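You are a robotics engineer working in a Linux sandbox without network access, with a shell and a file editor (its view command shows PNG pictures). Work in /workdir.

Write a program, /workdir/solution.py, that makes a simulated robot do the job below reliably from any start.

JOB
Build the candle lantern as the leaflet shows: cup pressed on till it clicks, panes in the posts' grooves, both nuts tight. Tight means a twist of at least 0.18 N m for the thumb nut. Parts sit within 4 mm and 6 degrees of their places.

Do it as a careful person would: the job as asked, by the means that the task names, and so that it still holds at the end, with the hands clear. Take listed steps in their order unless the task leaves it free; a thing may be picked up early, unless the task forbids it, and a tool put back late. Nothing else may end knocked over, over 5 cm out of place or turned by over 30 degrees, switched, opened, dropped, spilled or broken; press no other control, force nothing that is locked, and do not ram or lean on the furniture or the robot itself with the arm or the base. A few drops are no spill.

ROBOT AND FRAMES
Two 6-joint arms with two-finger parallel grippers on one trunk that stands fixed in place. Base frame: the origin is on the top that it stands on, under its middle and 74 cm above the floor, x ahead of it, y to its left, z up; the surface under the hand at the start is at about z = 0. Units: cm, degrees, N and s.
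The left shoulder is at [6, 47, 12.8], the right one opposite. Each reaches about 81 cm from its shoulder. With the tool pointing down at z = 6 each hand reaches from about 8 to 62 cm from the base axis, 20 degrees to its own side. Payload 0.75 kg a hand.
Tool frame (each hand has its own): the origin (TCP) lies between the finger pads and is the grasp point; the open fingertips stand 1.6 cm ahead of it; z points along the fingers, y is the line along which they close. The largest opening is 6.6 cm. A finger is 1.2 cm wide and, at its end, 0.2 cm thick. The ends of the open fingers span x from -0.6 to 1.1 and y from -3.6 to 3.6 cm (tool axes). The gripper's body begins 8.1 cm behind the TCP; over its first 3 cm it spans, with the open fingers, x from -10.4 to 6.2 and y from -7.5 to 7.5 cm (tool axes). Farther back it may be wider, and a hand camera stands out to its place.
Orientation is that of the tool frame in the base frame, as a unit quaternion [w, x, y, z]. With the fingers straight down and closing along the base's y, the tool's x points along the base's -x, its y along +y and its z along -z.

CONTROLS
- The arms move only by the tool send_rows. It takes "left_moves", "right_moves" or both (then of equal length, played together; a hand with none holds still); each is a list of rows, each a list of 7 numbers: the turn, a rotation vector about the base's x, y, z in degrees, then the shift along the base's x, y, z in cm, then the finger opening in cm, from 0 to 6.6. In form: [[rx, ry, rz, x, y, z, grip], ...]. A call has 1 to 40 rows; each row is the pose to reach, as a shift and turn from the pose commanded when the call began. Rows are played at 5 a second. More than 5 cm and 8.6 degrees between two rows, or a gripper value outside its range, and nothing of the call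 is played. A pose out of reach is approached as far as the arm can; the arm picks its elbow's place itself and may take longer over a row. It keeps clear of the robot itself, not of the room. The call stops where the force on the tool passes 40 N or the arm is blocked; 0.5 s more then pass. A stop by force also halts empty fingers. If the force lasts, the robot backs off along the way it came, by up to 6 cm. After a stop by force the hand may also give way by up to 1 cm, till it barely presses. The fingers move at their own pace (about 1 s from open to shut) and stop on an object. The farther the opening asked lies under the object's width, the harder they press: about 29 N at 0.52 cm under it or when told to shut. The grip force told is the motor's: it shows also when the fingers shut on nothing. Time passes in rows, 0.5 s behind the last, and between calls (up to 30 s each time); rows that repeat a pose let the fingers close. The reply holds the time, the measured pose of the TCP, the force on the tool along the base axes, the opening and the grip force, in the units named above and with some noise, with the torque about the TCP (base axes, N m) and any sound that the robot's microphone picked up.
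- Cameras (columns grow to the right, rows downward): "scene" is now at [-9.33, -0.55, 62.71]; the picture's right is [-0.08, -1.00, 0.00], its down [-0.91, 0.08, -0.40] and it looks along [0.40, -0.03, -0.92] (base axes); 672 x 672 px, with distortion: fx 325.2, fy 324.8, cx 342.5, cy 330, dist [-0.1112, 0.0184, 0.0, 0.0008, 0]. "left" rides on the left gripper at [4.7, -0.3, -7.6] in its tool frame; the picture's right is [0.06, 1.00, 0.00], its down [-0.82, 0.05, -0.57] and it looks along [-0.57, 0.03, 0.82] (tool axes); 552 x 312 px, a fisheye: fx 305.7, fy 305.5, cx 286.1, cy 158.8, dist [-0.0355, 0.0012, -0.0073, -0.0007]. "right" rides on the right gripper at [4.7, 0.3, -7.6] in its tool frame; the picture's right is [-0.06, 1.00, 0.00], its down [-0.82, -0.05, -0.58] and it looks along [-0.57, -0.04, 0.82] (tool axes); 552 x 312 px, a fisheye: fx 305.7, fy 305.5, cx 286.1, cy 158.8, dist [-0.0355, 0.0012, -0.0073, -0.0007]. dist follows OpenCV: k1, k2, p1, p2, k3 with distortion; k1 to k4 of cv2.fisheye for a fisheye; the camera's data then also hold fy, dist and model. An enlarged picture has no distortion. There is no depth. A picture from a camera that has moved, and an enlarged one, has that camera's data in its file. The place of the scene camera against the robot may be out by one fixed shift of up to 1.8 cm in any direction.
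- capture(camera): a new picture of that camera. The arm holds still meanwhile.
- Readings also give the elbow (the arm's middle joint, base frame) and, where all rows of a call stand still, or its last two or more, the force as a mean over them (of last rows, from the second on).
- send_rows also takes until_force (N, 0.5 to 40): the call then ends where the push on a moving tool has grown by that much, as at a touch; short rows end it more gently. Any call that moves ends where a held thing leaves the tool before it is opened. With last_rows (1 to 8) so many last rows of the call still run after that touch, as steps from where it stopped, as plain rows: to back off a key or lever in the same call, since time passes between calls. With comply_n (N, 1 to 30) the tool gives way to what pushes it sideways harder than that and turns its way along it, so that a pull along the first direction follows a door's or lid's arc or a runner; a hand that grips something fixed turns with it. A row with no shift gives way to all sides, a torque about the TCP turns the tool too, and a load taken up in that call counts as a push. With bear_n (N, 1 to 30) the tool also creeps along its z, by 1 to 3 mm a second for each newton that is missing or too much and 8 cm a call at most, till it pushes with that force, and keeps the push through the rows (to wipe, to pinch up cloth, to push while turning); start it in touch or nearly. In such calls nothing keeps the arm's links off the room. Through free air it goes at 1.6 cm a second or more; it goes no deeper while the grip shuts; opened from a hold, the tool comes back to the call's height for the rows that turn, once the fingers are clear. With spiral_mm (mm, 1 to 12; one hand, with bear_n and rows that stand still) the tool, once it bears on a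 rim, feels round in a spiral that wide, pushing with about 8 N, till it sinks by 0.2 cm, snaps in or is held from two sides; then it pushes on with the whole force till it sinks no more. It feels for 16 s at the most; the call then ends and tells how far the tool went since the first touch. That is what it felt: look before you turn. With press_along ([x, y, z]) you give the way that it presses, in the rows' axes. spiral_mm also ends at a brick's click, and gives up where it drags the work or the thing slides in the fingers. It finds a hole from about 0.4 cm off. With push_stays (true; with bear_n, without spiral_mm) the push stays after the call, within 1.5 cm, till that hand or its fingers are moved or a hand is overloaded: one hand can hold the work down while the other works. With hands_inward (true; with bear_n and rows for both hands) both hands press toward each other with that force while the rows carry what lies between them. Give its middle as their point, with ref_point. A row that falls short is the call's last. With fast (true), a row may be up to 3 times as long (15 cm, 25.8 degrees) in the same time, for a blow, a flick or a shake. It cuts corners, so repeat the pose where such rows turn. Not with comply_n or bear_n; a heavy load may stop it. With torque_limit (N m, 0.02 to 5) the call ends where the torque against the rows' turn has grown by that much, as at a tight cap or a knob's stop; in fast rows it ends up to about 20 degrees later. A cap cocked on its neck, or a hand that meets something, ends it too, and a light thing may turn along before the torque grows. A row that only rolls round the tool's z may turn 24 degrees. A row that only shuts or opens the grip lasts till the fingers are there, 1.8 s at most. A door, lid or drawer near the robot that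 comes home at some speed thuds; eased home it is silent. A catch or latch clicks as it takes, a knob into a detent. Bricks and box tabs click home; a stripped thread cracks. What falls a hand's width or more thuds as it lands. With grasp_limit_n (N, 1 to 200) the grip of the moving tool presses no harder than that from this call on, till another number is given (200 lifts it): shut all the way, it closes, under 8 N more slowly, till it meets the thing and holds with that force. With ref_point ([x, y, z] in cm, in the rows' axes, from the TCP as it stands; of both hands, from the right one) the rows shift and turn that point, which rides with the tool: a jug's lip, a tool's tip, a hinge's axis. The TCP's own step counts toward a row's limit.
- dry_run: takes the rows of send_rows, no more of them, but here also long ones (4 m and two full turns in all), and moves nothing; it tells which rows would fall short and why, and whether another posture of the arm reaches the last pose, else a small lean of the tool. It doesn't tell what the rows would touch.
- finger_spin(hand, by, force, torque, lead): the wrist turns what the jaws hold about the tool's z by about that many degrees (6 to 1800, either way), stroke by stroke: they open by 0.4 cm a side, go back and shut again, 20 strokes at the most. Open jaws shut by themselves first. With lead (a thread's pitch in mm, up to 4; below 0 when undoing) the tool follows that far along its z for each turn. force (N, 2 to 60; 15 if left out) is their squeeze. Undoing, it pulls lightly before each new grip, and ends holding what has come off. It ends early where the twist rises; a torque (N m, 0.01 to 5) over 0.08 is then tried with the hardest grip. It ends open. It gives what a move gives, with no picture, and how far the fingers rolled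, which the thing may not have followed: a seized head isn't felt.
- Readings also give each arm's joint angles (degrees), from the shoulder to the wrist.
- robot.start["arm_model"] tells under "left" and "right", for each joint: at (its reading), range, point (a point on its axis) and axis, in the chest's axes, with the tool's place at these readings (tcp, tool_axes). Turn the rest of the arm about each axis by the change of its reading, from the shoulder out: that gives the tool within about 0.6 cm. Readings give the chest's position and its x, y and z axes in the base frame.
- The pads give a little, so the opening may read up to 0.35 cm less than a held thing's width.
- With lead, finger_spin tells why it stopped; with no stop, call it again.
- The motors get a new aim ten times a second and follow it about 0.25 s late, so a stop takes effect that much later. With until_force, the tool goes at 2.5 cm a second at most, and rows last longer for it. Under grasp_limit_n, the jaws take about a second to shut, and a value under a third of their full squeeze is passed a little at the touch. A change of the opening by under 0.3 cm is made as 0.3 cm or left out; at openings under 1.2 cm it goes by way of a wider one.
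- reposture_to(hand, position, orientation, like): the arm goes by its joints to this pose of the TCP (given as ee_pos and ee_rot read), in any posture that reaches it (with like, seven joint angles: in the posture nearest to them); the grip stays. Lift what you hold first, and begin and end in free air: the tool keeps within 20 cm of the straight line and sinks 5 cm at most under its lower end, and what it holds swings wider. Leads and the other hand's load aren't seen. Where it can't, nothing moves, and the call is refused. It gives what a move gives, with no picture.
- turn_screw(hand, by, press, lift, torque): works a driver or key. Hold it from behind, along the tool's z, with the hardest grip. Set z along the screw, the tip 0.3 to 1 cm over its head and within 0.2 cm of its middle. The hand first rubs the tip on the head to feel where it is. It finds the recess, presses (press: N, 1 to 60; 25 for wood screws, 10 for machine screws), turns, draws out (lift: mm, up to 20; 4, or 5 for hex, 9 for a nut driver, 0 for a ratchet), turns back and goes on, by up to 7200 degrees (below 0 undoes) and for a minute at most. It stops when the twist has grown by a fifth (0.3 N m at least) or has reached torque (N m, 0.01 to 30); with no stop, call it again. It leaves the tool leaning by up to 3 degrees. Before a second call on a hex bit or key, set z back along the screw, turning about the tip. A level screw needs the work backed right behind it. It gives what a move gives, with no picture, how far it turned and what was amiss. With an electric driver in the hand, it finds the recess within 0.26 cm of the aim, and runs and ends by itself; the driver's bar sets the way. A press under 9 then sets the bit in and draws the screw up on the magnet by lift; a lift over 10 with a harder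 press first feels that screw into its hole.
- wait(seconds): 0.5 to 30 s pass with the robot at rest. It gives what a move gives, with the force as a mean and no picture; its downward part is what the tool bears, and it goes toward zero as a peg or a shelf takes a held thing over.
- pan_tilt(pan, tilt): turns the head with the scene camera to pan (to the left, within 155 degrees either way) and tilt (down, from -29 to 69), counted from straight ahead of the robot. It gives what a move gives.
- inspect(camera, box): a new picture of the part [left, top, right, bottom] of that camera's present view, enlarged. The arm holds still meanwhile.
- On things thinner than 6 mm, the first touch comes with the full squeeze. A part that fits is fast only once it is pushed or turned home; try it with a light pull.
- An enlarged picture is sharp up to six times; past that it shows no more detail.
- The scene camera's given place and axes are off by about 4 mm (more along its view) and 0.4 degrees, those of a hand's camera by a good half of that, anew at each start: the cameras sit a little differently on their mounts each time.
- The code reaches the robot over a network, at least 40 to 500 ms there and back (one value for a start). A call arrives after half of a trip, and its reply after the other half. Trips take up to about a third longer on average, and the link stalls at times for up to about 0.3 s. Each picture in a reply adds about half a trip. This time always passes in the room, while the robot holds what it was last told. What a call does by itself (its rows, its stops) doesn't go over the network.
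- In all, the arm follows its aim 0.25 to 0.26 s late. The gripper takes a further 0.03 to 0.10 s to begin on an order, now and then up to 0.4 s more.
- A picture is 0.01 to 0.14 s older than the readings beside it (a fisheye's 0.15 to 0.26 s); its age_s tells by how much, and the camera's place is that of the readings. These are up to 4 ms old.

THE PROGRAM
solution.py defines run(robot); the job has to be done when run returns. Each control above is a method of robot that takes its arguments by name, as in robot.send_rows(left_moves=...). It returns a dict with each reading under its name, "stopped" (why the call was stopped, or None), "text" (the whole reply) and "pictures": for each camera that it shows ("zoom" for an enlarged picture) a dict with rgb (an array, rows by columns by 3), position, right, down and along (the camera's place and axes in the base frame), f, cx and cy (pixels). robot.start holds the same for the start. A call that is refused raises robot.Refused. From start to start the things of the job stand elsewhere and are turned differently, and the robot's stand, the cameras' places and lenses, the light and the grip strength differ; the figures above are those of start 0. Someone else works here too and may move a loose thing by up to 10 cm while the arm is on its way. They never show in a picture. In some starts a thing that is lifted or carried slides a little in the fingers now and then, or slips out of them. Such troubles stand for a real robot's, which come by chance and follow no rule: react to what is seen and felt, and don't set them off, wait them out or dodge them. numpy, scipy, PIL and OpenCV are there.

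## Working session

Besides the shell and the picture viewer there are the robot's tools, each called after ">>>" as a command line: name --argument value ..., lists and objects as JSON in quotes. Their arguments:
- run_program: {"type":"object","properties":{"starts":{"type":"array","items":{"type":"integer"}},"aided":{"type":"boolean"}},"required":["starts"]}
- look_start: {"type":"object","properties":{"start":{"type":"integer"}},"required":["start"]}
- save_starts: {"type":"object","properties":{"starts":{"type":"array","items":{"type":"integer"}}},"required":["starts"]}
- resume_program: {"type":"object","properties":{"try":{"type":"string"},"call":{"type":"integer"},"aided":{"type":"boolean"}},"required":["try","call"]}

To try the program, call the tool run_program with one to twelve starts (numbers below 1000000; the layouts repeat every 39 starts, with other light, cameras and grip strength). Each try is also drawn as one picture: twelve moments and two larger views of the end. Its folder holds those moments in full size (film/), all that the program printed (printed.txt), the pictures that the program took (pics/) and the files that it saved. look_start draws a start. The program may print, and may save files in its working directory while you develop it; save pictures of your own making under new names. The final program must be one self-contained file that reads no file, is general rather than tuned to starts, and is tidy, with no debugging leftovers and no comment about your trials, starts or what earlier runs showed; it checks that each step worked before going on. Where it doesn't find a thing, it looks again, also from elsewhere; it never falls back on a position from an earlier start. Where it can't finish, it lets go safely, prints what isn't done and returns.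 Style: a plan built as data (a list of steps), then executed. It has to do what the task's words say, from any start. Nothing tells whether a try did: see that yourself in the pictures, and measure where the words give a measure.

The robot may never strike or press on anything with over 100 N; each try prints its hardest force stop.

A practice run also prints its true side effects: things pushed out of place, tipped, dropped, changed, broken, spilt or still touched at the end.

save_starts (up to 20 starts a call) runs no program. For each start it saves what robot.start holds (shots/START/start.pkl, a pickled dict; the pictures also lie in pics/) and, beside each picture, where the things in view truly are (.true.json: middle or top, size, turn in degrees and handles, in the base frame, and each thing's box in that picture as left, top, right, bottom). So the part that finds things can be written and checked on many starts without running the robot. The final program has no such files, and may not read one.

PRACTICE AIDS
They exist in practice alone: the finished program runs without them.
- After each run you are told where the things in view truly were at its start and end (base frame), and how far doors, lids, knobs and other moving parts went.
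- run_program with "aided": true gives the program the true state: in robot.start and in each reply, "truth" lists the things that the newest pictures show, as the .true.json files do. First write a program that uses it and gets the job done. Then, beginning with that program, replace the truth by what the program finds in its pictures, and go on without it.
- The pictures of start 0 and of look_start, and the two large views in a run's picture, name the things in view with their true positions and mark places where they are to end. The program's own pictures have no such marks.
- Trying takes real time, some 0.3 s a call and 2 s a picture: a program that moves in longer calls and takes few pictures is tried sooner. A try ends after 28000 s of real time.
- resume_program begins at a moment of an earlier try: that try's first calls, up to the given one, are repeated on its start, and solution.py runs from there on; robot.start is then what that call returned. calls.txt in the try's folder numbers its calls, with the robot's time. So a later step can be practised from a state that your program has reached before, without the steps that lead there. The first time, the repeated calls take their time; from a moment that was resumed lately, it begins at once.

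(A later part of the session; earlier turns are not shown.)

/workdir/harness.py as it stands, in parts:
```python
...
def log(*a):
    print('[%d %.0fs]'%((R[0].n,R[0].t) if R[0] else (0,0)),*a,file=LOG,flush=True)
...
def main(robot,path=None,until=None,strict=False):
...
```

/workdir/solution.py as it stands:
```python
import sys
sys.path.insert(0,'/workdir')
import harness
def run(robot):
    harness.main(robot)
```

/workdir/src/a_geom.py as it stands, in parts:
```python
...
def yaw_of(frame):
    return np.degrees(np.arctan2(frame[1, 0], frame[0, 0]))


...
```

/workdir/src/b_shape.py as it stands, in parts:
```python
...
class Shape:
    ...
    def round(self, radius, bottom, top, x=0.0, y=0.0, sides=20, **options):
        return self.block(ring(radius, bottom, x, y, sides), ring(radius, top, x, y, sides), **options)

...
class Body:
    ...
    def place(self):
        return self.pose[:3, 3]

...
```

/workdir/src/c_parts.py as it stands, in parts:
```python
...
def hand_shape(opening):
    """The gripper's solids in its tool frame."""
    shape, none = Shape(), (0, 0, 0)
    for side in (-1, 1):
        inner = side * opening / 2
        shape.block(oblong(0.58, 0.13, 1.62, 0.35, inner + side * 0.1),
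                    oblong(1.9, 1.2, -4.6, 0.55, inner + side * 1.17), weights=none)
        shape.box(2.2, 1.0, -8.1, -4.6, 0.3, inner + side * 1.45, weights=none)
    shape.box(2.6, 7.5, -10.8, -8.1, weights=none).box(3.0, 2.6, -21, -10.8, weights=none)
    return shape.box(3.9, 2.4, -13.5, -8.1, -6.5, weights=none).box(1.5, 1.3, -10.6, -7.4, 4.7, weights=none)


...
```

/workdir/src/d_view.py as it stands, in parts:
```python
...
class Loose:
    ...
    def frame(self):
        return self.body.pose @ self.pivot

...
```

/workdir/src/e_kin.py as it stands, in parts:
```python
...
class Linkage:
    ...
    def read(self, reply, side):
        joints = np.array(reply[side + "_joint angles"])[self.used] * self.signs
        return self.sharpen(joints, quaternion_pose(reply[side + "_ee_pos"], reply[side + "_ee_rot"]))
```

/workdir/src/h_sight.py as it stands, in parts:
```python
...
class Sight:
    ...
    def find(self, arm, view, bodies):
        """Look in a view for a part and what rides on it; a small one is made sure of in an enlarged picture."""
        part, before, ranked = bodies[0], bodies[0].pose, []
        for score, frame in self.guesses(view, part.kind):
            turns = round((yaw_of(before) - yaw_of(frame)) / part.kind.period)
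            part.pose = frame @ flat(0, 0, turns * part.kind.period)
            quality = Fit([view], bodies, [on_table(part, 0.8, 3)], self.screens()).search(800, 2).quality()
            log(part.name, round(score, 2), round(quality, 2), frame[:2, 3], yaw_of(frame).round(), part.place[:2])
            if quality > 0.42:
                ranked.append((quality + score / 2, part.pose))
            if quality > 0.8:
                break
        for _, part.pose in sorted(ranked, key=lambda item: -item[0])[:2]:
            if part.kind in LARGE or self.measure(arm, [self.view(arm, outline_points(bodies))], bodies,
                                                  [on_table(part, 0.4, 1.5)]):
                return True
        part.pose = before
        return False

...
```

```bash
cd /workdir && cut -c1-220 runs/033_start39/log.txt | head -70
```

```text
[0 0s] ===== clear the view  cpu 1
[5 9s] ===== find the parts  cpu 1
[6 9s] frame 0.92 0.74 [28.  0.] 0.0 [29.54  0.29]
[6 9s] frame 0.86 0.95 [ 9.67 25.  ] 6.0 [10.01 26.01]
[6 9s] base 0.92 0.89 [28.  0.] 6.0 [29.22  0.29]
[6 9s] post rack 0.85 0.77 [37.5  27.17] 0.0 [38.21 26.88]
[6 9s] post rack 0.84 0.76 [37.5 23.5] 0.0 [38.19 26.86]
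[6 9s] post rack 0.84 0.2 [ 24.67 -66.33] -90.0 [ 25.09 -66.9 ]
[6 9s] post rack 0.83 0.26 [ 32.   -27.83] -6.0 [ 32.15 -28.32]
[6 9s] post rack 0.81 0.17 [ 28.33 -66.33] -90.0 [ 29.66 -66.8 ]
[6 9s] post rack 0.73 0.21 [ 21.   -66.33] -90.0 [ 21.54 -66.89]
[6 9s] post rack 0.73 0.4 [37.5 23.5] -18.0 [37.57 26.49]
[6 9s] post rack 0.71 0.38 [43. 40.] -54.0 [43.1 39.7]
[6 9s] post rack 0.69 0.31 [43.   19.83] -72.0 [43.52 19.68]
[6 9s] post rack 0.69 0.49 [37.5  27.17] -18.0 [37.92 26.87]
[6 9s] post rack 0.65 0.45 [41.17 38.17] -66.0 [41.29 38.18]
[6 9s] post rack 0.65 0.16 [ 22.83 -68.17] -72.0 [ 23.81 -67.25]
[6 9s] post rack 0.65 0.6 [37.5  19.83] 0.0 [38.18 21.27]
[6 9s] post rack 0.63 0.47 [39.33 25.33] -18.0 [38.1  26.85]
[6 9s] pane rack 0.82 0.63 [ 34.67 -26.67] -12.0 [ 36.13 -27.22]
[6 9s] pane rack 0.8 0.18 [ 68.   -33.33] 6.0 [ 68.1  -32.62]
[6 9s] pane rack 0.78 0.2 [ 69.67 -35.  ] -6.0 [ 70.32 -33.96]
[6 9s] pane rack 0.76 0.18 [ 66.33 -33.33] -12.0 [ 66.91 -31.94]
[6 9s] pane rack 0.74 0.27 [ 33. -25.] -24.0 [ 31.64 -26.73]
[6 9s] pane rack 0.73 0.25 [ 31.33 -26.67] -24.0 [ 31.6  -27.11]
[6 9s] pane rack 0.72 0.14 [ 66.33 -31.67] 6.0 [ 67.39 -30.64]
[6 9s] pane rack 0.71 0.21 [ 39.67 -33.33] 78.0 [ 40.03 -31.17]
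[6 9s] pane rack 0.7 0.18 [ 68. -30.] 12.0 [ 68.16 -28.49]
[6 9s] pane rack 0.67 0.66 [ 34.67 -26.67] 6.0 [ 36.2  -27.25]
[6 9s] pane rack 0.67 0.18 [ 39.67 -38.33] 78.0 [ 39.6  -36.64]
[6 9s] pane rack 0.67 0.23 [ 68.   -26.67] 12.0 [ 68.9  -24.77]
[6 9s] pane rack 0.66 0.66 [ 36.33 -25.  ] 0.0 [ 36.22 -27.23]
[6 9s] pane rack 0.66 0.12 [ 66.33 -28.33] 6.0 [ 67.16 -27.11]
[10 9s] hood 1.0 0.87 [  7.5 -32.3] 9.0 [  7.54 -32.31]
[11 9s] look - OK hood 0.83/375 | hand  | hood [-0.03  0.04  0.   -0.   -0.   -1.31] 0.3s
[11 9s] strap 0.84 0.89 [ 25.18 -37.67] -90.0 [ 25.28 -37.92]
[12 9s] look - OK strap 0.69/342 | hand  | strap [ 0.1  -0.06  0.    0.    0.    0.16] 0.3s
[12 9s] cup 1.0 0.77 [27.  16.5] 0.0 [27.1  16.41]
[12 9s] cup 0.83 0.2 [ 19.5 -68. ] 0.0 [ 19.44 -67.66]
[12 9s] cup 0.82 0.63 [25.  15.5] 0.0 [26.73 16.26]
[12 9s] cup 0.81 0.17 [ 20.5 -65.5] 0.0 [ 20.54 -65.17]
[12 9s] cup 0.78 0.37 [14.   5.5] 0.0 [14.09  5.5 ]
[12 9s] cup 0.78 0.15 [ 18. -66.] 0.0 [ 17.96 -65.36]
[12 9s] cup 0.72 0.45 [ 22.5 -21. ] 0.0 [ 22.42 -20.63]
[12 9s] cup 0.71 0.15 [ -1.5 -65.5] 0.0 [ -1.25 -65.59]
[12 9s] cup 0.7 0.38 [12.5 -4.5] 0.0 [12.18 -4.3 ]
[12 9s] cup 0.68 0.17 [ -4.  -65.5] 0.0 [ -3.68 -65.4 ]
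[12 9s] cup 0.63 0.16 [ 50. -64.] 0.0 [ 49.63 -64.36]
[12 9s] cup 0.63 0.11 [ 32.5 -65.5] 0.0 [ 32.15 -65.64]
[12 9s] cup 0.63 0.18 [ 26.5 -65.5] 0.0 [ 26.79 -65.36]
[12 9s] cup 0.63 0.17 [ 23.  -65.5] 0.0 [ 22.92 -65.21]
[13 9s] look - OK cup 0.78/173 | hand  | cup [-0.01  0.02  0.    0.    0.   -0.  ] 0.3s
[13 9s] candle 0.97 0.87 [13.  5.] 0.0 [12.89  5.23]
[14 9s] look - OK candle 0.88/92 | hand  | candle [-0.03 -0.02  0.   -0.    0.   -0.  ] 0.3s
[14 9s] nut 1.0 0.92 [13.  -4.5] 0.0 [12.72 -4.42]
[15 9s] look - OK nut 0.88/80 | hand  | nut [-0.02 -0.   -0.   -0.    0.    0.  ] 0.3s
[15 9s] nut 0.98 0.94 [ 23.5 -21.5] 0.0 [ 23.28 -21.14]
[16 9s] look - OK nut 0.87/79 | hand  | nut [-0.02 -0.   -0.    0.    0.   -0.  ] 0.3s
[17 9s] grooves [ 78.85 117.32 157.02 119.71] -179.95514865736624
[17 9s] grooves [ 93.78  77.15 116.4  133.03] -89.95514865736622
[17 9s] grooves [101.79  81.34  60.79  81.24] 0.04485134263377948
[17 9s] grooves [ 83.13  67.9  107.82 123.03] -89.95514865736622
[17 9s] ===== learn the arms' errors  cpu 10
[19 31s] look l FAIL base 0.00/0 | hand [0. 0. 0. 0. 0. 0.] | base [0. 0. 0. 0. 0. 0.] 0.0s
[21 36s] look l FAIL base 0.00/0 | hand [0. 0. 0. 0. 0. 0.] | base [0. 0. 0. 0. 0. 0.] 0.0s
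[23 43s] look l FAIL base 0.00/0 | hand [0. 0. 0. 0. 0. 0.] | base [0. 0. 0. 0. 0. 0.] 0.0s
[25 48s] look l FAIL base 0.00/0 | hand [0. 0. 0. 0. 0. 0.] | base [0. 0. 0. 0. 0. 0.] 0.0s
[27 54s] look l FAIL frame 0.00/0 | hand [0. 0. 0. 0. 0. 0.] | frame [0. 0. 0. 0. 0. 0.] 0.0s
[29 59s] look l FAIL frame 0.00/0 | hand [0. 0. 0. 0. 0. 0.] | frame [0. 0. 0. 0. 0. 0.] 0.0s
[29 59s] PRINT learn the arms' errors: the left camera does not see the parts where the head saw them
```

```bash
cd /workdir && sed -i 's/box(1.5, 1.3, -10.6, -7.4, 4.7, weights=none)/box(1.5, 1.3, -10.6, -8.1, 4.7, weights=none)/' src/c_parts.py && python - <<'EOF'
import re
p='/workdir/src/h_sight.py'; s=open(p).read()
s=s.replace("""            log(part.name, round(score, 2), round(quality, 2), frame[:2, 3], yaw_of(frame).round(), part.place[:2])
            if quality > 0.42:
""","""            if quality > 0.42:
                log(part.name, round(score, 2), round(quality, 2), part.place[:2], yaw_of(part.pose).round())
""")
open(p,'w').write(s)
EOF
ls runs/033_start39 runs/033_start39/pics | head -30
```

```text
runs/033_start39:
calls.txt
film
film.png
log.txt
ov
pics
printed.txt
solution.py
state_0.pkl
state_17.pkl
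state_5.pkl
truth.txt

runs/033_start39/pics:
000_left.json
000_left.png
000_right.json
000_right.png
000_scene.json
000_scene.png
003_left.json
003_left.png
004_right.json
004_right.png
006_scene.json
006_scene.png
007_scene.json
007_scene.png
008_zoom.json
```

>>> run_program --starts '[39,42,44,46]' --aided true

```text
start 39: the program ran to its end; ended at 888 s after 446 calls; force stops 0; side effects: none; picture: runs/034_start39/film.png
truly, at the start (base frame, cm): lantern base middle [28.5, 0.4, 9.5], turned 5.0 degrees; beeswax candle middle [12.0, 5.4, 3.5], turned -111.0 degrees; corner post middle [37.5, 35.4, 8.5], turned -90.0 degrees; glass pane middle [35.5, -19.4, 7.0], turned 0.0 degrees; corner post middle [37.5, 29.8, 8.5], turned 0.0 degrees; glass pane middle [35.5, -24.4, 7.0], turned 0.0 degrees; corner post middle [37.5, 24.2, 8.5], turned -90.0 degrees; glass pane middle [35.5, -29.6, 7.0], turned 0.0 degrees; corner post middle [37.5, 18.6, 8.5], turned 180.0 degrees; glass pane middle [35.5, -34.4, 7.0], turned 0.0 degrees; top frame middle [9.3, 26.1, 0.8], turned 14.0 degrees; copper hood middle [6.6, -32.0, 2.8], turned 91.0 degrees; strap handle middle [24.4, -37.7, 3.8], turned -87.0 degrees; candle cup middle [26.2, 16.6, 1.7], turned 82.0 degrees; thumb nut middle [11.8, -4.2, 0.8], turned -74.0 degrees; thumb nut middle [22.3, -20.9, 0.8], turned -57.0 degrees
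truly, at the end (base frame, cm): lantern base middle [15.8, -6.3, 9.5], turned -135.0 degrees; beeswax candle middle [15.8, -6.2, 7.1], turned 68.0 degrees; corner post middle [9.0, -6.2, 8.7], turned -45.0 degrees; glass pane middle [35.5, -19.4, 7.0], turned 0.0 degrees; corner post middle [15.8, 0.5, 8.7], turned -136.0 degrees; glass pane middle [35.5, -24.4, 7.0], turned 0.0 degrees; corner post middle [22.5, -6.3, 8.7], turned 134.0 degrees; glass pane middle [35.5, -29.3, 7.0], turned 0.0 degrees; corner post middle [15.7, -13.0, 8.7], turned 44.0 degrees; glass pane middle [33.9, -5.3, 0.2], turned -180.0 degrees; top frame middle [9.3, 26.1, 0.8], turned 14.0 degrees; copper hood middle [6.6, -32.0, 2.8], turned 91.0 degrees; strap handle middle [24.4, -37.7, 3.8], turned -87.0 degrees; candle cup middle [15.8, -6.3, 3.9], turned -68.0 degrees; thumb nut middle [7.8, -22.1, 0.8], turned -75.0 degrees; thumb nut middle [22.3, -20.9, 0.8], turned -57.0 degrees
slide pane 1 in: the pane does not go in
slide pane 1 in: the pane or the lantern is not where it should be
slide pane 1 in: the pane or the lantern is not where it should be
slide pane 1 in: the pane or the lantern is not where it should be
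slide pane 1 in: the pane or the lantern is not where it should be
let go: the pane is not where it was
not done: slide pane 1 in

start 42: the program ran to its end; ended at 227 s after 86 calls; force stops 0; side effects: none; picture: runs/034_start42/film.png
truly, at the start (base frame, cm): lantern base middle [37.8, 9.9, 9.5], turned -89.0 degrees; beeswax candle middle [20.2, 4.3, 3.5], turned 67.0 degrees; corner post middle [47.5, 45.4, 8.5], turned -90.0 degrees; glass pane middle [45.5, -9.4, 7.0], turned 0.0 degrees; corner post middle [47.5, 39.8, 8.5], turned 0.0 degrees; glass pane middle [45.5, -14.4, 7.0], turned 0.0 degrees; corner post middle [47.5, 34.2, 8.5], turned -90.0 degrees; glass pane middle [45.5, -19.6, 7.0], turned 0.0 degrees; corner post middle [47.5, 28.6, 8.5], turned 180.0 degrees; glass pane middle [45.5, -24.4, 7.0], turned 0.0 degrees; top frame middle [29.2, 44.3, 0.8], turned -84.0 degrees; copper hood middle [18.1, -25.0, 2.8], turned -103.0 degrees; strap handle middle [31.9, -18.5, 3.8], turned 100.0 degrees; candle cup middle [55.4, 11.0, 1.7], turned -175.0 degrees; thumb nut middle [37.8, 23.3, 0.8], turned -63.0 degrees; thumb nut middle [24.2, -11.8, 0.8], turned -30.0 degrees
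truly, at the end (base frame, cm): lantern base middle [37.8, 9.9, 9.5], turned -89.0 degrees; beeswax candle middle [20.2, 4.3, 3.5], turned 67.0 degrees; corner post middle [47.5, 45.4, 8.5], turned -90.0 degrees; glass pane middle [45.5, -9.4, 7.0], turned 0.0 degrees; corner post middle [47.5, 39.8, 8.5], turned 0.0 degrees; glass pane middle [45.5, -14.4, 7.0], turned 0.0 degrees; corner post middle [47.5, 34.2, 8.5], turned -90.0 degrees; glass pane middle [45.5, -19.6, 7.0], turned 0.0 degrees; corner post middle [47.5, 28.6, 8.5], turned 180.0 degrees; glass pane middle [45.5, -24.4, 7.0], turned 0.0 degrees; top frame middle [29.2, 44.3, 0.8], turned -84.0 degrees; copper hood middle [18.1, -25.0, 2.8], turned -103.0 degrees; strap handle middle [31.9, -18.5, 3.8], turned 100.0 degrees; candle cup middle [55.4, 11.0, 1.7], turned -175.0 degrees; thumb nut middle [37.8, 23.3, 0.8], turned -63.0 degrees; thumb nut middle [24.2, -11.8, 0.8], turned -30.0 degrees
learn the arms' errors: the left camera does not see the parts where the head saw them
learn the arms' errors: the left camera does not see the parts where the head saw them
learn the arms' errors: the left camera does not see the parts where the head saw them
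learn the arms' errors: the left camera does not see the parts where the head saw them
learn the arms' errors: the left camera does not see the parts where the head saw them
not done: learn the arms' errors

start 44: the program ran to its end; ended at 1869 s after 1241 calls; force stops 0; side effects: none; picture: runs/034_start44/film.png
truly, at the start (base frame, cm): lantern base middle [31.1, -0.7, 9.5], turned -163.0 degrees; beeswax candle middle [14.0, -1.1, 3.5], turned 154.0 degrees; corner post middle [42.5, 30.4, 8.5], turned -90.0 degrees; glass pane middle [40.5, -24.4, 7.0], turned 0.0 degrees; corner post middle [42.5, 24.8, 8.5], turned 0.0 degrees; glass pane middle [40.5, -29.4, 7.0], turned 0.0 degrees; corner post middle [42.5, 19.2, 8.5], turned -90.0 degrees; glass pane middle [40.5, -34.6, 7.0], turned 0.0 degrees; corner post middle [42.5, 13.6, 8.5], turned 180.0 degrees; glass pane middle [40.5, -39.4, 7.0], turned 0.0 degrees; top frame middle [13.7, 26.9, 0.8], turned -157.0 degrees; copper hood middle [24.9, -26.6, 2.8], turned 123.0 degrees; strap handle middle [29.8, -45.3, 3.8], turned -92.0 degrees; candle cup middle [12.7, -19.2, 1.7], turned 74.0 degrees; thumb nut middle [24.4, -13.4, 0.8], turned 17.0 degrees; thumb nut middle [43.1, -49.9, 0.8], turned 27.0 degrees
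truly, at the end (base frame, cm): lantern base middle [15.8, -6.9, 9.5], turned -136.0 degrees; beeswax candle middle [15.9, -6.8, 7.1], turned 122.0 degrees; corner post middle [22.6, -7.0, 8.7], turned 134.0 degrees; glass pane middle [12.4, -10.2, 8.7], turned 134.0 degrees; corner post middle [15.6, -13.7, 8.7], turned 43.0 degrees; glass pane middle [19.2, -10.3, 8.7], turned 44.0 degrees; corner post middle [9.0, -6.7, 8.7], turned -46.0 degrees; glass pane middle [12.5, -3.3, 8.7], turned 43.0 degrees; corner post middle [15.9, -0.1, 8.7], turned -136.0 degrees; glass pane middle [19.3, -3.5, 8.7], turned 134.0 degrees; top frame middle [15.7, -6.9, 16.0], turned 43.0 degrees; copper hood middle [15.8, -6.9, 18.8], turned 133.0 degrees; strap handle middle [15.8, -6.7, 20.6], turned -136.0 degrees; candle cup middle [15.8, -6.9, 3.9], turned 88.0 degrees; thumb nut middle [21.9, -1.0, 17.9], turned -58.0 degrees; thumb nut middle [9.6, -12.7, 17.9], turned 61.0 degrees
make sure of nut 2: the right hand does not reach
check the lantern: the lantern does not look right
check the lantern: the lantern does not look right
check the lantern: the lantern does not look right
check the lantern: the lantern does not look right
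check the lantern: the lantern does not look right
not done: check the lantern

start 46: the program ran to its end; ended at 894 s after 538 calls; force stops 0; side effects: none; picture: runs/034_start46/film.png
truly, at the start (base frame, cm): lantern base middle [39.5, 10.0, 9.5], turned -90.0 degrees; beeswax candle middle [28.2, 3.4, 3.5], turned 130.0 degrees; corner post middle [47.5, 45.4, 8.5], turned -90.0 degrees; glass pane middle [45.5, -9.4, 7.0], turned 0.0 degrees; corner post middle [47.5, 39.8, 8.5], turned 0.0 degrees; glass pane middle [45.5, -14.4, 7.0], turned 0.0 degrees; corner post middle [47.5, 34.2, 8.5], turned -90.0 degrees; glass pane middle [45.5, -19.6, 7.0], turned 0.0 degrees; corner post middle [47.5, 28.6, 8.5], turned 180.0 degrees; glass pane middle [45.5, -24.4, 7.0], turned 0.0 degrees; top frame middle [31.4, 37.2, 0.8], turned 106.0 degrees; copper hood middle [31.4, -6.8, 2.8], turned 27.0 degrees; strap handle middle [24.5, -17.7, 3.8], turned -18.0 degrees; candle cup middle [24.5, 20.3, 1.7], turned -65.0 degrees; thumb nut middle [55.3, 5.6, 0.8], turned -42.0 degrees; thumb nut middle [41.9, -37.6, 0.8], turned 64.0 degrees
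truly, at the end (base frame, cm): lantern base middle [15.7, -6.0, 9.5], turned -135.0 degrees; beeswax candle middle [15.8, -6.1, 7.1], turned 86.0 degrees; corner post middle [15.7, 0.8, 8.7], turned -133.0 degrees; glass pane middle [45.5, -9.4, 7.0], turned 0.0 degrees; corner post middle [15.8, -12.8, 8.7], turned 45.0 degrees; glass pane middle [19.2, -9.3, 8.7], turned 45.0 degrees; corner post middle [9.0, -6.0, 8.7], turned -45.0 degrees; glass pane middle [12.3, -2.6, 8.7], turned 45.0 degrees; corner post middle [22.5, -5.9, 8.7], turned 136.0 degrees; glass pane middle [19.2, -2.5, 8.7], turned 135.0 degrees; top frame middle [31.4, 37.2, 0.8], turned 106.0 degrees; copper hood middle [32.8, -27.8, 2.8], turned 34.0 degrees; strap handle middle [27.8, -19.9, 3.8], turned 27.0 degrees; candle cup middle [15.7, -6.0, 3.9], turned -79.0 degrees; thumb nut middle [55.3, 5.6, 0.8], turned -42.0 degrees; thumb nut middle [41.9, -37.6, 0.8], turned 64.0 degrees
slide pane 1 in: the fingers missed the hood
slide pane 4 in: there is no way to bring the pane to its seat
slide pane 4 in: there is no way to bring the pane to its seat
slide pane 4 in: there is no way to bring the pane to its seat
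slide pane 4 in: there is no way to bring the pane to its seat
slide pane 4 in: there is no way to bring the pane to its seat
not done: slide pane 4 in
```

```bash
cd /workdir
grep -v "look . OK" runs/034_start44/log.txt | cut -c1-170 | grep -v twist | sed -n 25,200p
```

```text
[17 5s] grooves [ 71.56 109.34 150.27 112.61] -179.66781685213684
[17 5s] grooves [ 94.04  76.54 115.25 132.69] -89.66781685213682
[17 5s] grooves [98.9  79.03 57.69 77.62] 0.3321831478631799
[17 5s] grooves [ 92.09  75.43 115.38 131.89] -89.66781685213682
[17 5s] ===== learn the arms' errors  cpu 11
[42 82s] ===== find the hidden parts  cpu 15
[42 82s] ===== press the cup on  cpu 15
[42 82s]    map frame (13.73 27.16 0.00 y23.7 l0.0)
[42 82s]    map base (31.28 -0.37 -0.00 y17.7 l0.0)
[42 82s]    map post rack (42.58 22.39 -0.00 y0.3 l0.0)
[42 82s]    map pane rack (40.95 -31.70 0.00 y0.3 l0.0)
[42 82s]    map hood (25.25 -26.32 0.00 y33.6 l0.0)
[42 82s]    map strap (30.26 -45.06 0.00 y-91.9 l0.0)
[42 82s]    map cup (13.02 -19.08 0.00 y-0.0 l0.0)
[42 82s]    map candle (14.24 -0.85 0.00 y-0.0 l0.0)
[42 82s]    map nut (43.58 -49.58 -0.00 y0.0 l0.0)
[42 82s]    map nut (24.73 -13.21 -0.00 y0.0 l0.0)
[42 82s]    map post (42.63 13.99 2.00 y-179.7 l0.0)
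[42 82s]    map post (42.60 19.59 2.00 y-89.7 l0.0)
[42 82s]    map post (42.57 25.19 2.00 y0.3 l0.0)
[42 82s]    map post (42.54 30.79 2.00 y-89.7 l0.0)
[42 82s]    map pane (40.99 -39.20 0.50 y0.3 l0.0)
[42 82s]    map pane (40.96 -34.20 0.50 y0.3 l0.0)
[42 82s]    map pane (40.93 -29.20 0.50 y0.3 l0.0)
[42 82s]    map pane (40.91 -24.20 0.50 y0.3 l0.0)
[42 82s] WAY cup right 1.2
[60 112s] entry 0.7 -0.040233378057891844 [-0.04  0.04  0.21  0.07 -0.02  0.  ]
[64 118s] seated 0.08701536955377176 [-0.04  0.09  0.09  0.44 -0.18 -0.14]
[65 120s] press [-2.  -5.4  6.5] [-0.02 -0.03  0.02]
[66 121s] press [-2.  -4.6  6.5] [-0.02 -0.03  0.01]
[67 123s] press [-3.3 -6.9  7.5] [-0.03 -0.03  0.02]
[68 124s] press [ 1.4  1.3 10.9] [-0.03 -0.03  0.02]
[69 126s] press [ 2.3  1.9 12.2] [-0.04 -0.03  0.02]
[70 127s] press [-2.3 -3.7  9.8] [-0.04 -0.03  0.03]
[71 128s] press [ -5.  -11.2   7.2] [-0.04 -0.03  0.02]
[72 130s] press [ -6.7 -14.5   7.1] [-0.05 -0.04  0.02]
[73 131s] press [-1.8 -4.6 13.9] [-0.05 -0.03  0.04]
[74 133s] press [ -7.2 -13.6   9.2] [-0.06 -0.04  0.03]
[75 134s] press [ 1.1  0.8 15.7] [-0.06 -0.05  0.04]
[76 136s] press [ 1.9  1.1 18.6] [-0.06 -0.05  0.05]
[77 137s] EXTRA ['heard: snap'] ["right joints allow a turn about the tool's z of", 'heard']
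[77 137s] press [ 1.2  0.3 19.1] [-0.07 -0.02  0.14]
[81 141s] DONE cup [ 0.01 -0.02  0.   -0.7   0.48  0.07]
[81 141s] ===== put the candle in  cpu 19
[81 141s] WAY candle right 0.9
[101 174s] entry 2.0 0.0462583932265197 [-0.08 -0.04  1.6  -0.15  0.32  0.01]
[111 188s] seated -0.017396996017455257 [ 0.08  0.11 -0.02  0.77 -0.3   0.2 ]
[115 192s] DONE candle [ 0.11  0.05  0.09  0.33 -0.26  0.16]
[115 192s] ===== put post 1 in  cpu 23
[115 192s] CARRY 0.3 [26.5  7. ] 15.0 -3 1.5 [35, 35] []
[136 235s] WAY post 4 left 1.5
[139 247s] grooves [33.72 29.26 25.64 30.08] -89.71467946108285
[141 249s] grooves [48.9  39.98 35.54 44.47] -89.78195076420111
[158 282s] entry 1.5 0.014186350500862588 [-0.04 -0.05  1.06 -0.42  0.19  0.07]
[162 288s] seated 0.04178886474265264 [-0.02 -0.07  0.04 -0.19  0.3   0.01]
[166 292s] DONE post 4 [ 0.04 -0.01  0.05 -0.03 -0.06  0.27]
[166 292s] ===== put post 2 in  cpu 32
[166 292s] WAY post 3 left 1.0
[168 297s] grooves [35.61 32.06 26.79 30.38] 0.5111417658483393
[171 301s] grooves [51.46 46.1  37.28 42.67] 0.529196621813159
[187 327s] entry 1.5 -0.040537848104232665 [-0.07 -0.02  1.01 -0.06 -0.02 -0.23]
[192 334s] seated 0.06531899782936146 [-0.06  0.06  0.07  0.14  0.28 -0.  ]
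[196 339s] DONE post 3 [ 0.02  0.    0.03  0.02 -0.04 -0.06]
[196 339s] ===== put post 3 in  cpu 37
[196 339s] WAY post 1 left 1.0
[198 343s] grooves [34.31 30.79 27.65 31.16] -179.73083812339397
[201 347s] grooves [45.1  39.62 34.11 39.58] -179.82284218839197
[218 375s] entry 1.5 0.23110502087408769 [-0.04 -0.06  1.28  0.1  -0.2  -0.25]
[225 384s] entry 1.5 0.036820269977180686 [-0.15  0.05  1.09  0.19  0.21  0.07]
[231 393s] seated 0.051511524395255415 [-0.08 -0.1   0.05 -0.32  0.28 -0.1 ]
[235 397s] DONE post 1 [ 0.   -0.03  0.02 -0.12  0.09  0.12]
[235 397s] ===== put post 4 in  cpu 42
[235 397s] WAY post 2 left 0.9
[237 401s] grooves [27.1  23.8  19.95 23.25] -89.90135034935615
[240 405s] grooves [33.58 28.74 24.18 29.05] -89.78047499373044
[259 434s] entry 1.5 0.21284823084463333 [-0.02 -0.17  1.26 -0.49 -0.05 -0.08]
[266 443s] entry 1.5 0.260698934271014 [ 0.06 -0.24  1.31 -0.31 -0.28 -0.11]
[274 453s] entry 1.5 0.08816722081320627 [-0.1  -0.02  1.14 -0.07  0.07 -0.41]
[279 461s] seated 0.05125941983820115 [-0.04 -0.15  0.05 -0.5  -0.03  0.05]
[283 465s] DONE post 2 [ 0.05 -0.05 -0.   -0.34 -0.08 -0.32]
[283 465s] ===== slide pane 1 in  cpu 49
[283 465s] CARRY 1.4 [16. -6.] 45.0 30 1.5 [35, 35] ['nut']
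[283 465s] SHIFT nut right 0.8 [ 25. -13.] [ 30. -16.]
[326 547s] WAY pane 4 right 3.5
[347 587s] entry 14.5 0.05454319600461588 [ 0.09 -0.05 14.1  -0.4  -0.1  -0.03]
[355 597s] entry 13.0 0.05167128179974867 [-0.08 -0.01 12.6   0.07  0.03 -0.06]
[376 627s] seated 0.030240926062903406 [-0.03  0.23  0.03  0.55 -0.03  0.37]
[380 632s] DONE pane 4 [-0.08  0.19  0.07  0.32  0.29  0.39]
[380 632s] ===== slide pane 2 in  cpu 62
[380 632s] WAY pane 1 right 1.4
[399 667s] entry 14.5 0.09088489996310045 [ 0.07 -0.03 14.14  0.07  0.43 -0.16]
[407 677s] entry 13.0 0.5472561542604808 [ 0.13  0.09 13.1   0.77 -0.25 -0.02]
[415 688s] entry 13.0 0.0217366762198008 [-0.01 -0.04 12.57 -0.38  0.2  -0.02]
[434 715s] seated 0.15832241174099482 [-0.09  0.13  0.16  0.2   0.23  0.04]
[438 720s] DONE pane 1 [-0.01  0.06  0.15  0.42 -0.38 -0.36]
[438 720s] ===== slide pane 3 in  cpu 70
[438 720s] WAY pane 3 right 1.4
[459 755s] entry 14.5 0.01772989296502203 [-0.04 -0.12 14.07 -0.52  0.11 -0.02]
[466 764s] entry 13.0 0.06514130981094013 [ 0.07 -0.05 12.62  0.17 -0.55  0.07]
[484 790s] seated 0.4798069597944977 [-0.04  0.13  0.48  0.11  0.21  0.02]
[488 794s] DONE pane 3 [ 0.04  0.05  0.21  0.15 -0.22 -0.1 ]
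[488 794s] ===== slide pane 4 in  cpu 77
[488 794s] WAY pane 2 right 3.3
[507 827s] entry 14.5 0.012189403267839793 [-0.12 -0.05 14.06  0.02 -0.09 -0.01]
[515 838s] entry 13.0 -0.06508406879454753 [ 0.05 -0.01 12.48 -0.44 -0.16 -0.04]
[535 866s] seated 0.10224872869285806 [0.09 0.22 0.1  0.5  0.23 0.12]
[539 871s] DONE pane 2 [-0.01  0.06  0.16  0.56  0.73  0.04]
[539 871s] ===== put the top frame on  cpu 83
[539 871s] WAY top frame left 1.2
[559 910s] entry 3.8000000000000007 0.29497719903151776 [-0.02  0.04  3.64  0.04 -0.21 -0.05]
[567 921s] entry 3.8000000000000007 0.029354998076062344 [-0.05 -0.05  3.38 -0.09  0.12 -0.08]
[576 932s] entry 1.5 0.005146801610521834 [ 0.02  0.04  1.06 -0.02  0.22 -0.21]
[583 943s] seated 0.011600906219001339 [-0.    0.02  0.01 -0.36 -0.07 -0.09]
[587 946s] DONE top frame [ 0.06 -0.09 -0.01 -0.25 -0.22 -0.06]
[587 946s] ===== put the hood in  cpu 90
[587 946s] WAY hood right 0.8
[607 982s] entry 0.8 -0.0845638760767855 [ 0.01  0.03  0.27 -0.28 -0.2   0.08]
[611 988s] seated 0.003456944312934973 [ 0.01  0.01  0.    0.1  -0.36  0.01]
[615 992s] DONE hood [ 0.05 -0.05  0.03 -0.05 -0.21  0.02]
[615 992s] ===== put the strap on  cpu 94
[615 992s] WAY strap right 1.3
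[637 1029s] entry 2.1999999999999993 0.5028481279577512 [ 0.21  0.08  2.25  0.76 -0.22 -0.25]
[643 1036s] entry 2.1999999999999993 0.0982814701293826 [-0.05 -0.02  1.85  0.06  0.15 -0.07]
[649 1045s] seated 0.16922615936287644 [ 0.07  0.02  0.17  0.48 -0.03 -0.13]
[653 1048s] DONE strap [ 0.01 -0.07  0.13  0.4   1.44 -0.14]
[653 1048s] ===== set nut 1 on its rod  cpu 100
[653 1048s] WAY nut 1 right 1.8
[673 1081s] entry 1.9199999999999993 0.39227544305626694 [ 0.1  -0.07  1.86  0.77 -0.66 -0.17]
[681 1091s] entry 1.9199999999999993 0.05257751505104835 [-0.    0.05  1.52  0.35 -0.22  0.1 ]
[690 1104s] seated 0.5511887913316912 [ 0.09 -0.03  0.55  0.59 -0.19  0.03]
[694 1107s] DONE nut 1 [0.04 0.02 0.58 0.1  0.24 0.01]
[694 1107s] ===== set nut 2 on its rod  cpu 107
[694 1107s] WAY nut 2 right 1.8
[716 1146s] entry 1.9199999999999993 0.03710415698448699 [-0.02  0.02  1.51 -0.1  -0.02 -0.18]
[724 1158s] seated 0.5347086884556248 [ 0.01 -0.02  0.53  0.54 -0.    0.02]
[728 1161s] DONE nut 2 [ 0.03  0.02  0.55  0.69 -0.07  0.06]
[728 1161s] ===== run nut 1 down  cpu 112
[731 1166s] screw nut 1 0.47 70.0
[751 1201s] screw nut 1 0.35 70.0
[769 1233s] screw nut 1 0.22 70.0
[786 1262s] screw nut 1 0.14 70.0
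[807 1298s] screw nut 1 0.03 70.0
[817 1314s] screw nut 1 -0.01 70.0
[818 1317s] ===== tighten nut 2  cpu 120
[821 1320s] screw nut 2 0.57 80.0
[839 1352s] screw nut 2 0.44 80.0
[859 1387s] screw nut 2 0.32 80.0
[876 1418s] screw nut 2 0.18 80.0
[890 1441s] screw nut 2 0.13 80.0
[958 1518s] screw nut 2 0.06 80.0
[1013 1585s] ===== tighten nut 1  cpu 131
[1016 1589s] screw nut 1 0.06 70.0
[1080 1661s] screw nut 1 0.02 70.0
[1142 1730s] screw nut 1 -0.02 70.0
[1166 1759s] ===== make sure of nut 2  cpu 136
[1169 1763s] screw nut 2 -0.0 30.0
[1201 1803s] screw nut 2 0.02 30.0
[1201 1803s] PRINT make sure of nut 2: the right hand does not reach
[1207 1816s] still base 0.71 1.0 [ 0.01 -0.02]
[1207 1816s] still post rack 0.89 1.0 [-0.02 -0.03]
[1207 1816s] still pane rack 0.94 1.0 [-0.04  0.01]
[1211 1826s] screw nut 2 0.05 30.0
[1226 1847s] ===== check the lantern  cpu 143
[1229 1857s] look - FAIL base 0.46/138 frame 0.89/279 hood 0.85/239 strap 0.16/283 | hand  | base [0. 0. 0. 0. 0. 0.] 0.8s
[1229 1857s] PRINT check the lantern: the lantern does not look right
[1231 1859s] still base 0.71 1.0 [ 0.01 -0.01]
[1231 1859s] still post rack 0.89 1.0 [-0.02 -0.03]
[1231 1859s] still pane rack 0.94 1.0 [-0.04  0.02]
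[1232 1859s] look - FAIL base 0.46/138 frame 0.89/279 hood 0.84/239 strap 0.16/283 | hand  | base [0. 0. 0. 0. 0. 0.] 0.7s
[1232 1859s] PRINT check the lantern: the lantern does not look right
[1234 1862s] still base 0.71 1.0 [ 0.01 -0.02]
[1234 1862s] still post rack 0.89 1.0 [-0.02 -0.03]
[1234 1862s] still pane rack 0.94 1.0 [-0.04  0.02]
[1235 1862s] look - FAIL base 0.46/138 frame 0.89/279 hood 0.84/239 strap 0.16/283 | hand  | base [0. 0. 0. 0. 0. 0.] 0.7s
[1235 1862s] PRINT check the lantern: the lantern does not look right
[1237 1865s] still base 0.71 1.0 [ 0.01 -0.02]
```

View /workdir/runs/034_start44/film.png

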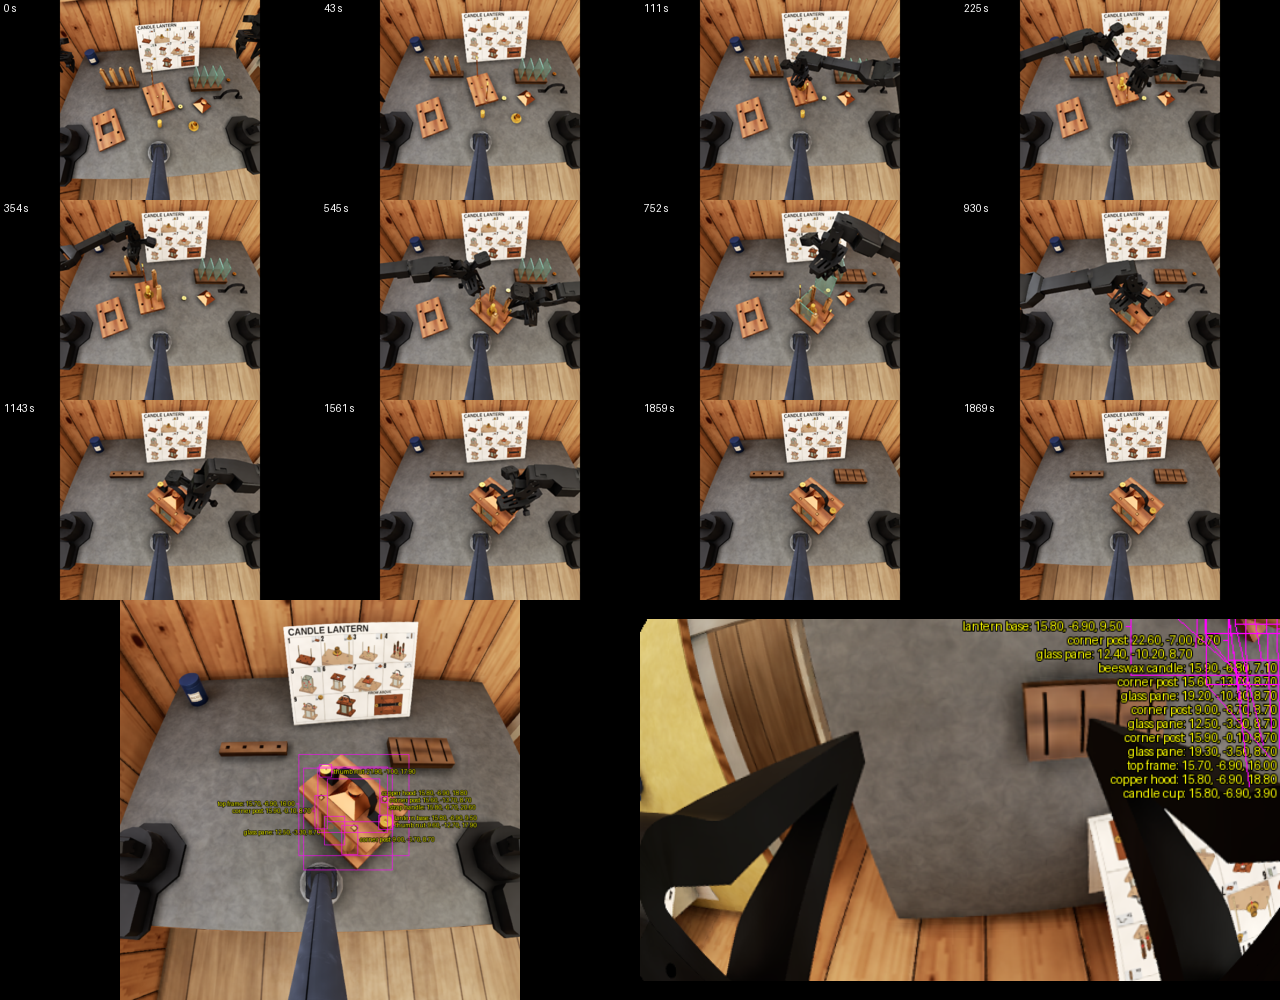

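```bash
cd /workdir && ls -l --time-style=full-iso runs/034_start44/log.txt runs/034_start44/state_0.pkl runs/034_start44/film.png runs/034_start46/log.txt; awk -F'[][ ]' '$2>=958' runs/034_start44/log.txt | grep -E "twist|screw|=====" | cut -c1-100 | awk '{ if ($0 ~ /twist/) {printf "%s:%s/%s ", $4, $(NF-4), $NF} else print "\n" $0}' | cut -c1-1500
```

```text
-rw-r--r-- 1 agent agent 1286067 1970-01-01 00:00:00.000000000 +0000 runs/034_start44/film.png
-rw-r--r-- 1 agent agent   57657 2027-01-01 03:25:27.238714351 +0000 runs/034_start44/log.txt
-rw-r--r-- 1 agent agent   37394 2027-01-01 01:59:26.062277303 +0000 runs/034_start44/state_0.pkl
-rw-r--r-- 1 agent agent   25442 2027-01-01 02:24:29.662340722 +0000 runs/034_start46/log.txt

[958 1518s] screw nut 2 0.06 80.0
4.0:0.05]/0.47 8.0:0.05]/0.8 12.0:0.03]/0.55 16.0:0.06]/0.56 20.0:0.07]/0.45 24.0:0.05]/0.55 28.0:0.06]/0.75 32.0:0.05]/0.45 36.0:0.05]/0.4 40.0:0.05]/0.53 44.0:0.04]/0.33 48.0:0.01]/0.48 52.0:0.05]/0.03 56.0:0.07]/0.31 60.0:0.07]/0.46 64.0:0.05]/0.45 68.0:0.06]/0.52 72.0:0.04]/0.18 76.0:0.05]/-0.16 80.0:0.09]/0.04 4.0:0.03]/0.36 8.0:0.02]/0.46 12.0:0.01]/0.44 16.0:0.06]/0.28 20.0:]/0.25 24.0:0.05]/0.51 28.0:0.06]/0.16 32.0:0.06]/0.21 36.0:0.06]/0.39 40.0:0.08]/0.22 44.0:0.06]/0.27 48.0:0.06]/0.26 52.0:0.04]/-0.03 56.0:0.02]/0.23 60.0:0.04]/0.03 64.0:0.02]/-0.07 68.0:0.04]/-0.03 72.0:0.04]/0.12 76.0:0.06]/-0.05 80.0:0.06]/0.14 4.0:0.06]/0.77 8.0:0.11]/1.19 12.0:0.16]/1.37 16.0:0.21]/1.9 20.0:0.28]/2.03 24.0:0.37]/2.38 
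[1013 1585s] ===== tighten nut 1  cpu 131

[1016 1589s] screw nut 1 0.06 70.0
4.0:0.05]/0.45 8.0:0.07]/0.53 12.0:0.03]/0.59 16.0:0.06]/0.54 20.0:0.03]/0.54 24.0:0.06]/0.69 28.0:0.03]/0.4 32.0:0.05]/0.63 36.0:0.01]/0.56 40.0:0.06]/0.19 44.0:0.03]/0.38 48.0:0.02]/0.12 52.0:0.06]/0.19 56.0:0.04]/0.15 60.0:0.04]/0.03 64.0:0.05]/0.19 68.0:0.06]/0.35 72.0:0.05]/0.36 4.0:0.07]/0.25 8.0:0.06]/0.35 12.0:0.04]/0.5 16.0:0.05]/0.31 20.0:0.06]/0.33 24.0:0.02]/0.32 28.0:0.03]/0.36 32.0:0.02]/0.25 36.0:0.03]/0.36 40.0:0.06]/0.08 44.0:0.02]/0.67 48.0:0.04]/0.04 52.0:0.03]/0.4 56.0:0.01]/0.51 60.0:0.07]/-0.12 64.0:0.06]/0.12 68.0:0.04]/0.21 72.0:0.08]/0.05 4.0:]/0.2 8.0:0.04]/0.56 12.0:0.03]/0.38 16.0:0.06]/0.63 20.0:0.06]/0.51 24.0:0.12]/0.21 28.0:0.03]/0.17 32.0:0.03]/0.43 36.0:0.08]/0.28 40.0:0.05]/0.14 44.0:0.04]/0.22 48.0:0.06]/-0.05 52.0:0.05]/0.11 56.0:0.08]/0.05 60.0:0.08]/0.07 64.0:0.06]/0.08 68.0:0.06]/0.13 72.0:0.01]/-0.27 
[1080 1661s] screw nut 1 0.02 70.0
4.0:0.06]/0.57 8.0:0.06]/0.34 12.0:0.02]/0.41 16.0:0.03]/0.39 20.0:0.03]/0.45 24.0:0.03]/0.19 28.0:0.07]/0.19 32.0:0.05]/0.08 36.0:0.04]/0.2 40.0:0.08]/0.17 44.0:0.09]/0.51 48.0:0.09]/0.73 52.0:]/0.42 56.0:0.08]/0.63 60.0:0.08]/0.38 64.0:0.12]/0.64 68.0:0.06]/0.21 72.0:]/0.66 4.0:0.09]/0.59 8.0:0.09]/0.56 12.0:0.11]/0.69 16.0:0.11]/0.26 20.0:0.12]/0.57 24.0:0.15]/0.43 28.0:0.11]/0.62 32.0:0.11]/0.78 36.0:0.25]/1.56 40.0:0.22]/1.01 44.0:0.14]/0.66 48.0:0.18]/0.63 52.0:]/1.53 56.0:0.14]/0.9 60.0:0.08]/0.29 64.0:0.06]/0.44 68.0:0.07]/0.13 72.0:0.05]/0.31 4.0:0.06]/0.52 8.0:0.12]/0.42 12.0:0.12]/0.68 16.0:0.12]/0.48 20.0:0.12]/0.51 24.0:0.11]/0.75 28.0:0.19]/0.85 32.0:0.16]/1.01 36.0:0.18]/0.8 40.0:0.17]/1.06 44.0:0.18]/1.11 48.0:0.23]/1.23 52.0:0.25]/1.14 56.0:0.21]/1.21 60.0:0.16]/1.31 64.0:0.23]/1.31 68.0:0.26]/1.19 72.0:0.11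]/0.42 
[1142 1730s] screw nut 1 -0.02 70.0
4.0:]/1.51 8.0:0.21]/1.35 12.0:0.21]/1.59 16.0:0.22]/1.66 20.0:0.24]/1.38 24.0:0.23]/1.64 28.0:0.22]/1.57 32.0:0.25]/1.43 36.0:0.28]/1.53 40.0:0.29]/1.55 44.0:0.22]/1.23 48.0:0.09]/0.21 52.0:0.17]/1.13 56.0:0.27]/1.28 60.0:0.29]/1.7 64.0:0.26]/1.72 68.0:0.32]/1.88 
[1166 1759s] ===== make sure of nut 2  cpu 136

[1169 1763s] screw nut 2 -0.0 30.0
4.0:0.09]/0.14 8.0:]/0.1 12.0:0.09]/0.26 16.0:0.08]/0.3 20.0:0.11]/0.53 24.0:0.13]/0.33 28.0:0.14]/0.31 32.0:0.07]/0.51 4.0:0.13]/0.63 8.0:0.13]/0.4 12.0:0.11]/0.75 16.0:0.14]/0.57 20.0:0.15]/0.79 24.0:0.18]/0.9 28.0:0.15]/0.88 32.0:0.22]/1.12 4.0:0.19]/0.92 8.0:0.18]/1.14 12.0:]/1.13 16.0:0.19]/1.36 20.0:0.23]/1.36 24.0:0.25]/1.59 28.0:0.23]/1.46 32.0:0.25]/1.46 
[1201 1803s] screw nut 2 0.02 30.0

[1211 1826s] screw nut 2 0.05 30.0
4.0:0.14]/0.34 8.0:0.19]/0.83 12.0:0.22]/1.48 16.0:0.29]/1.73 20.0:0.31]/1.61 
[1226 1847s] ===== check the lantern  cpu 143
```

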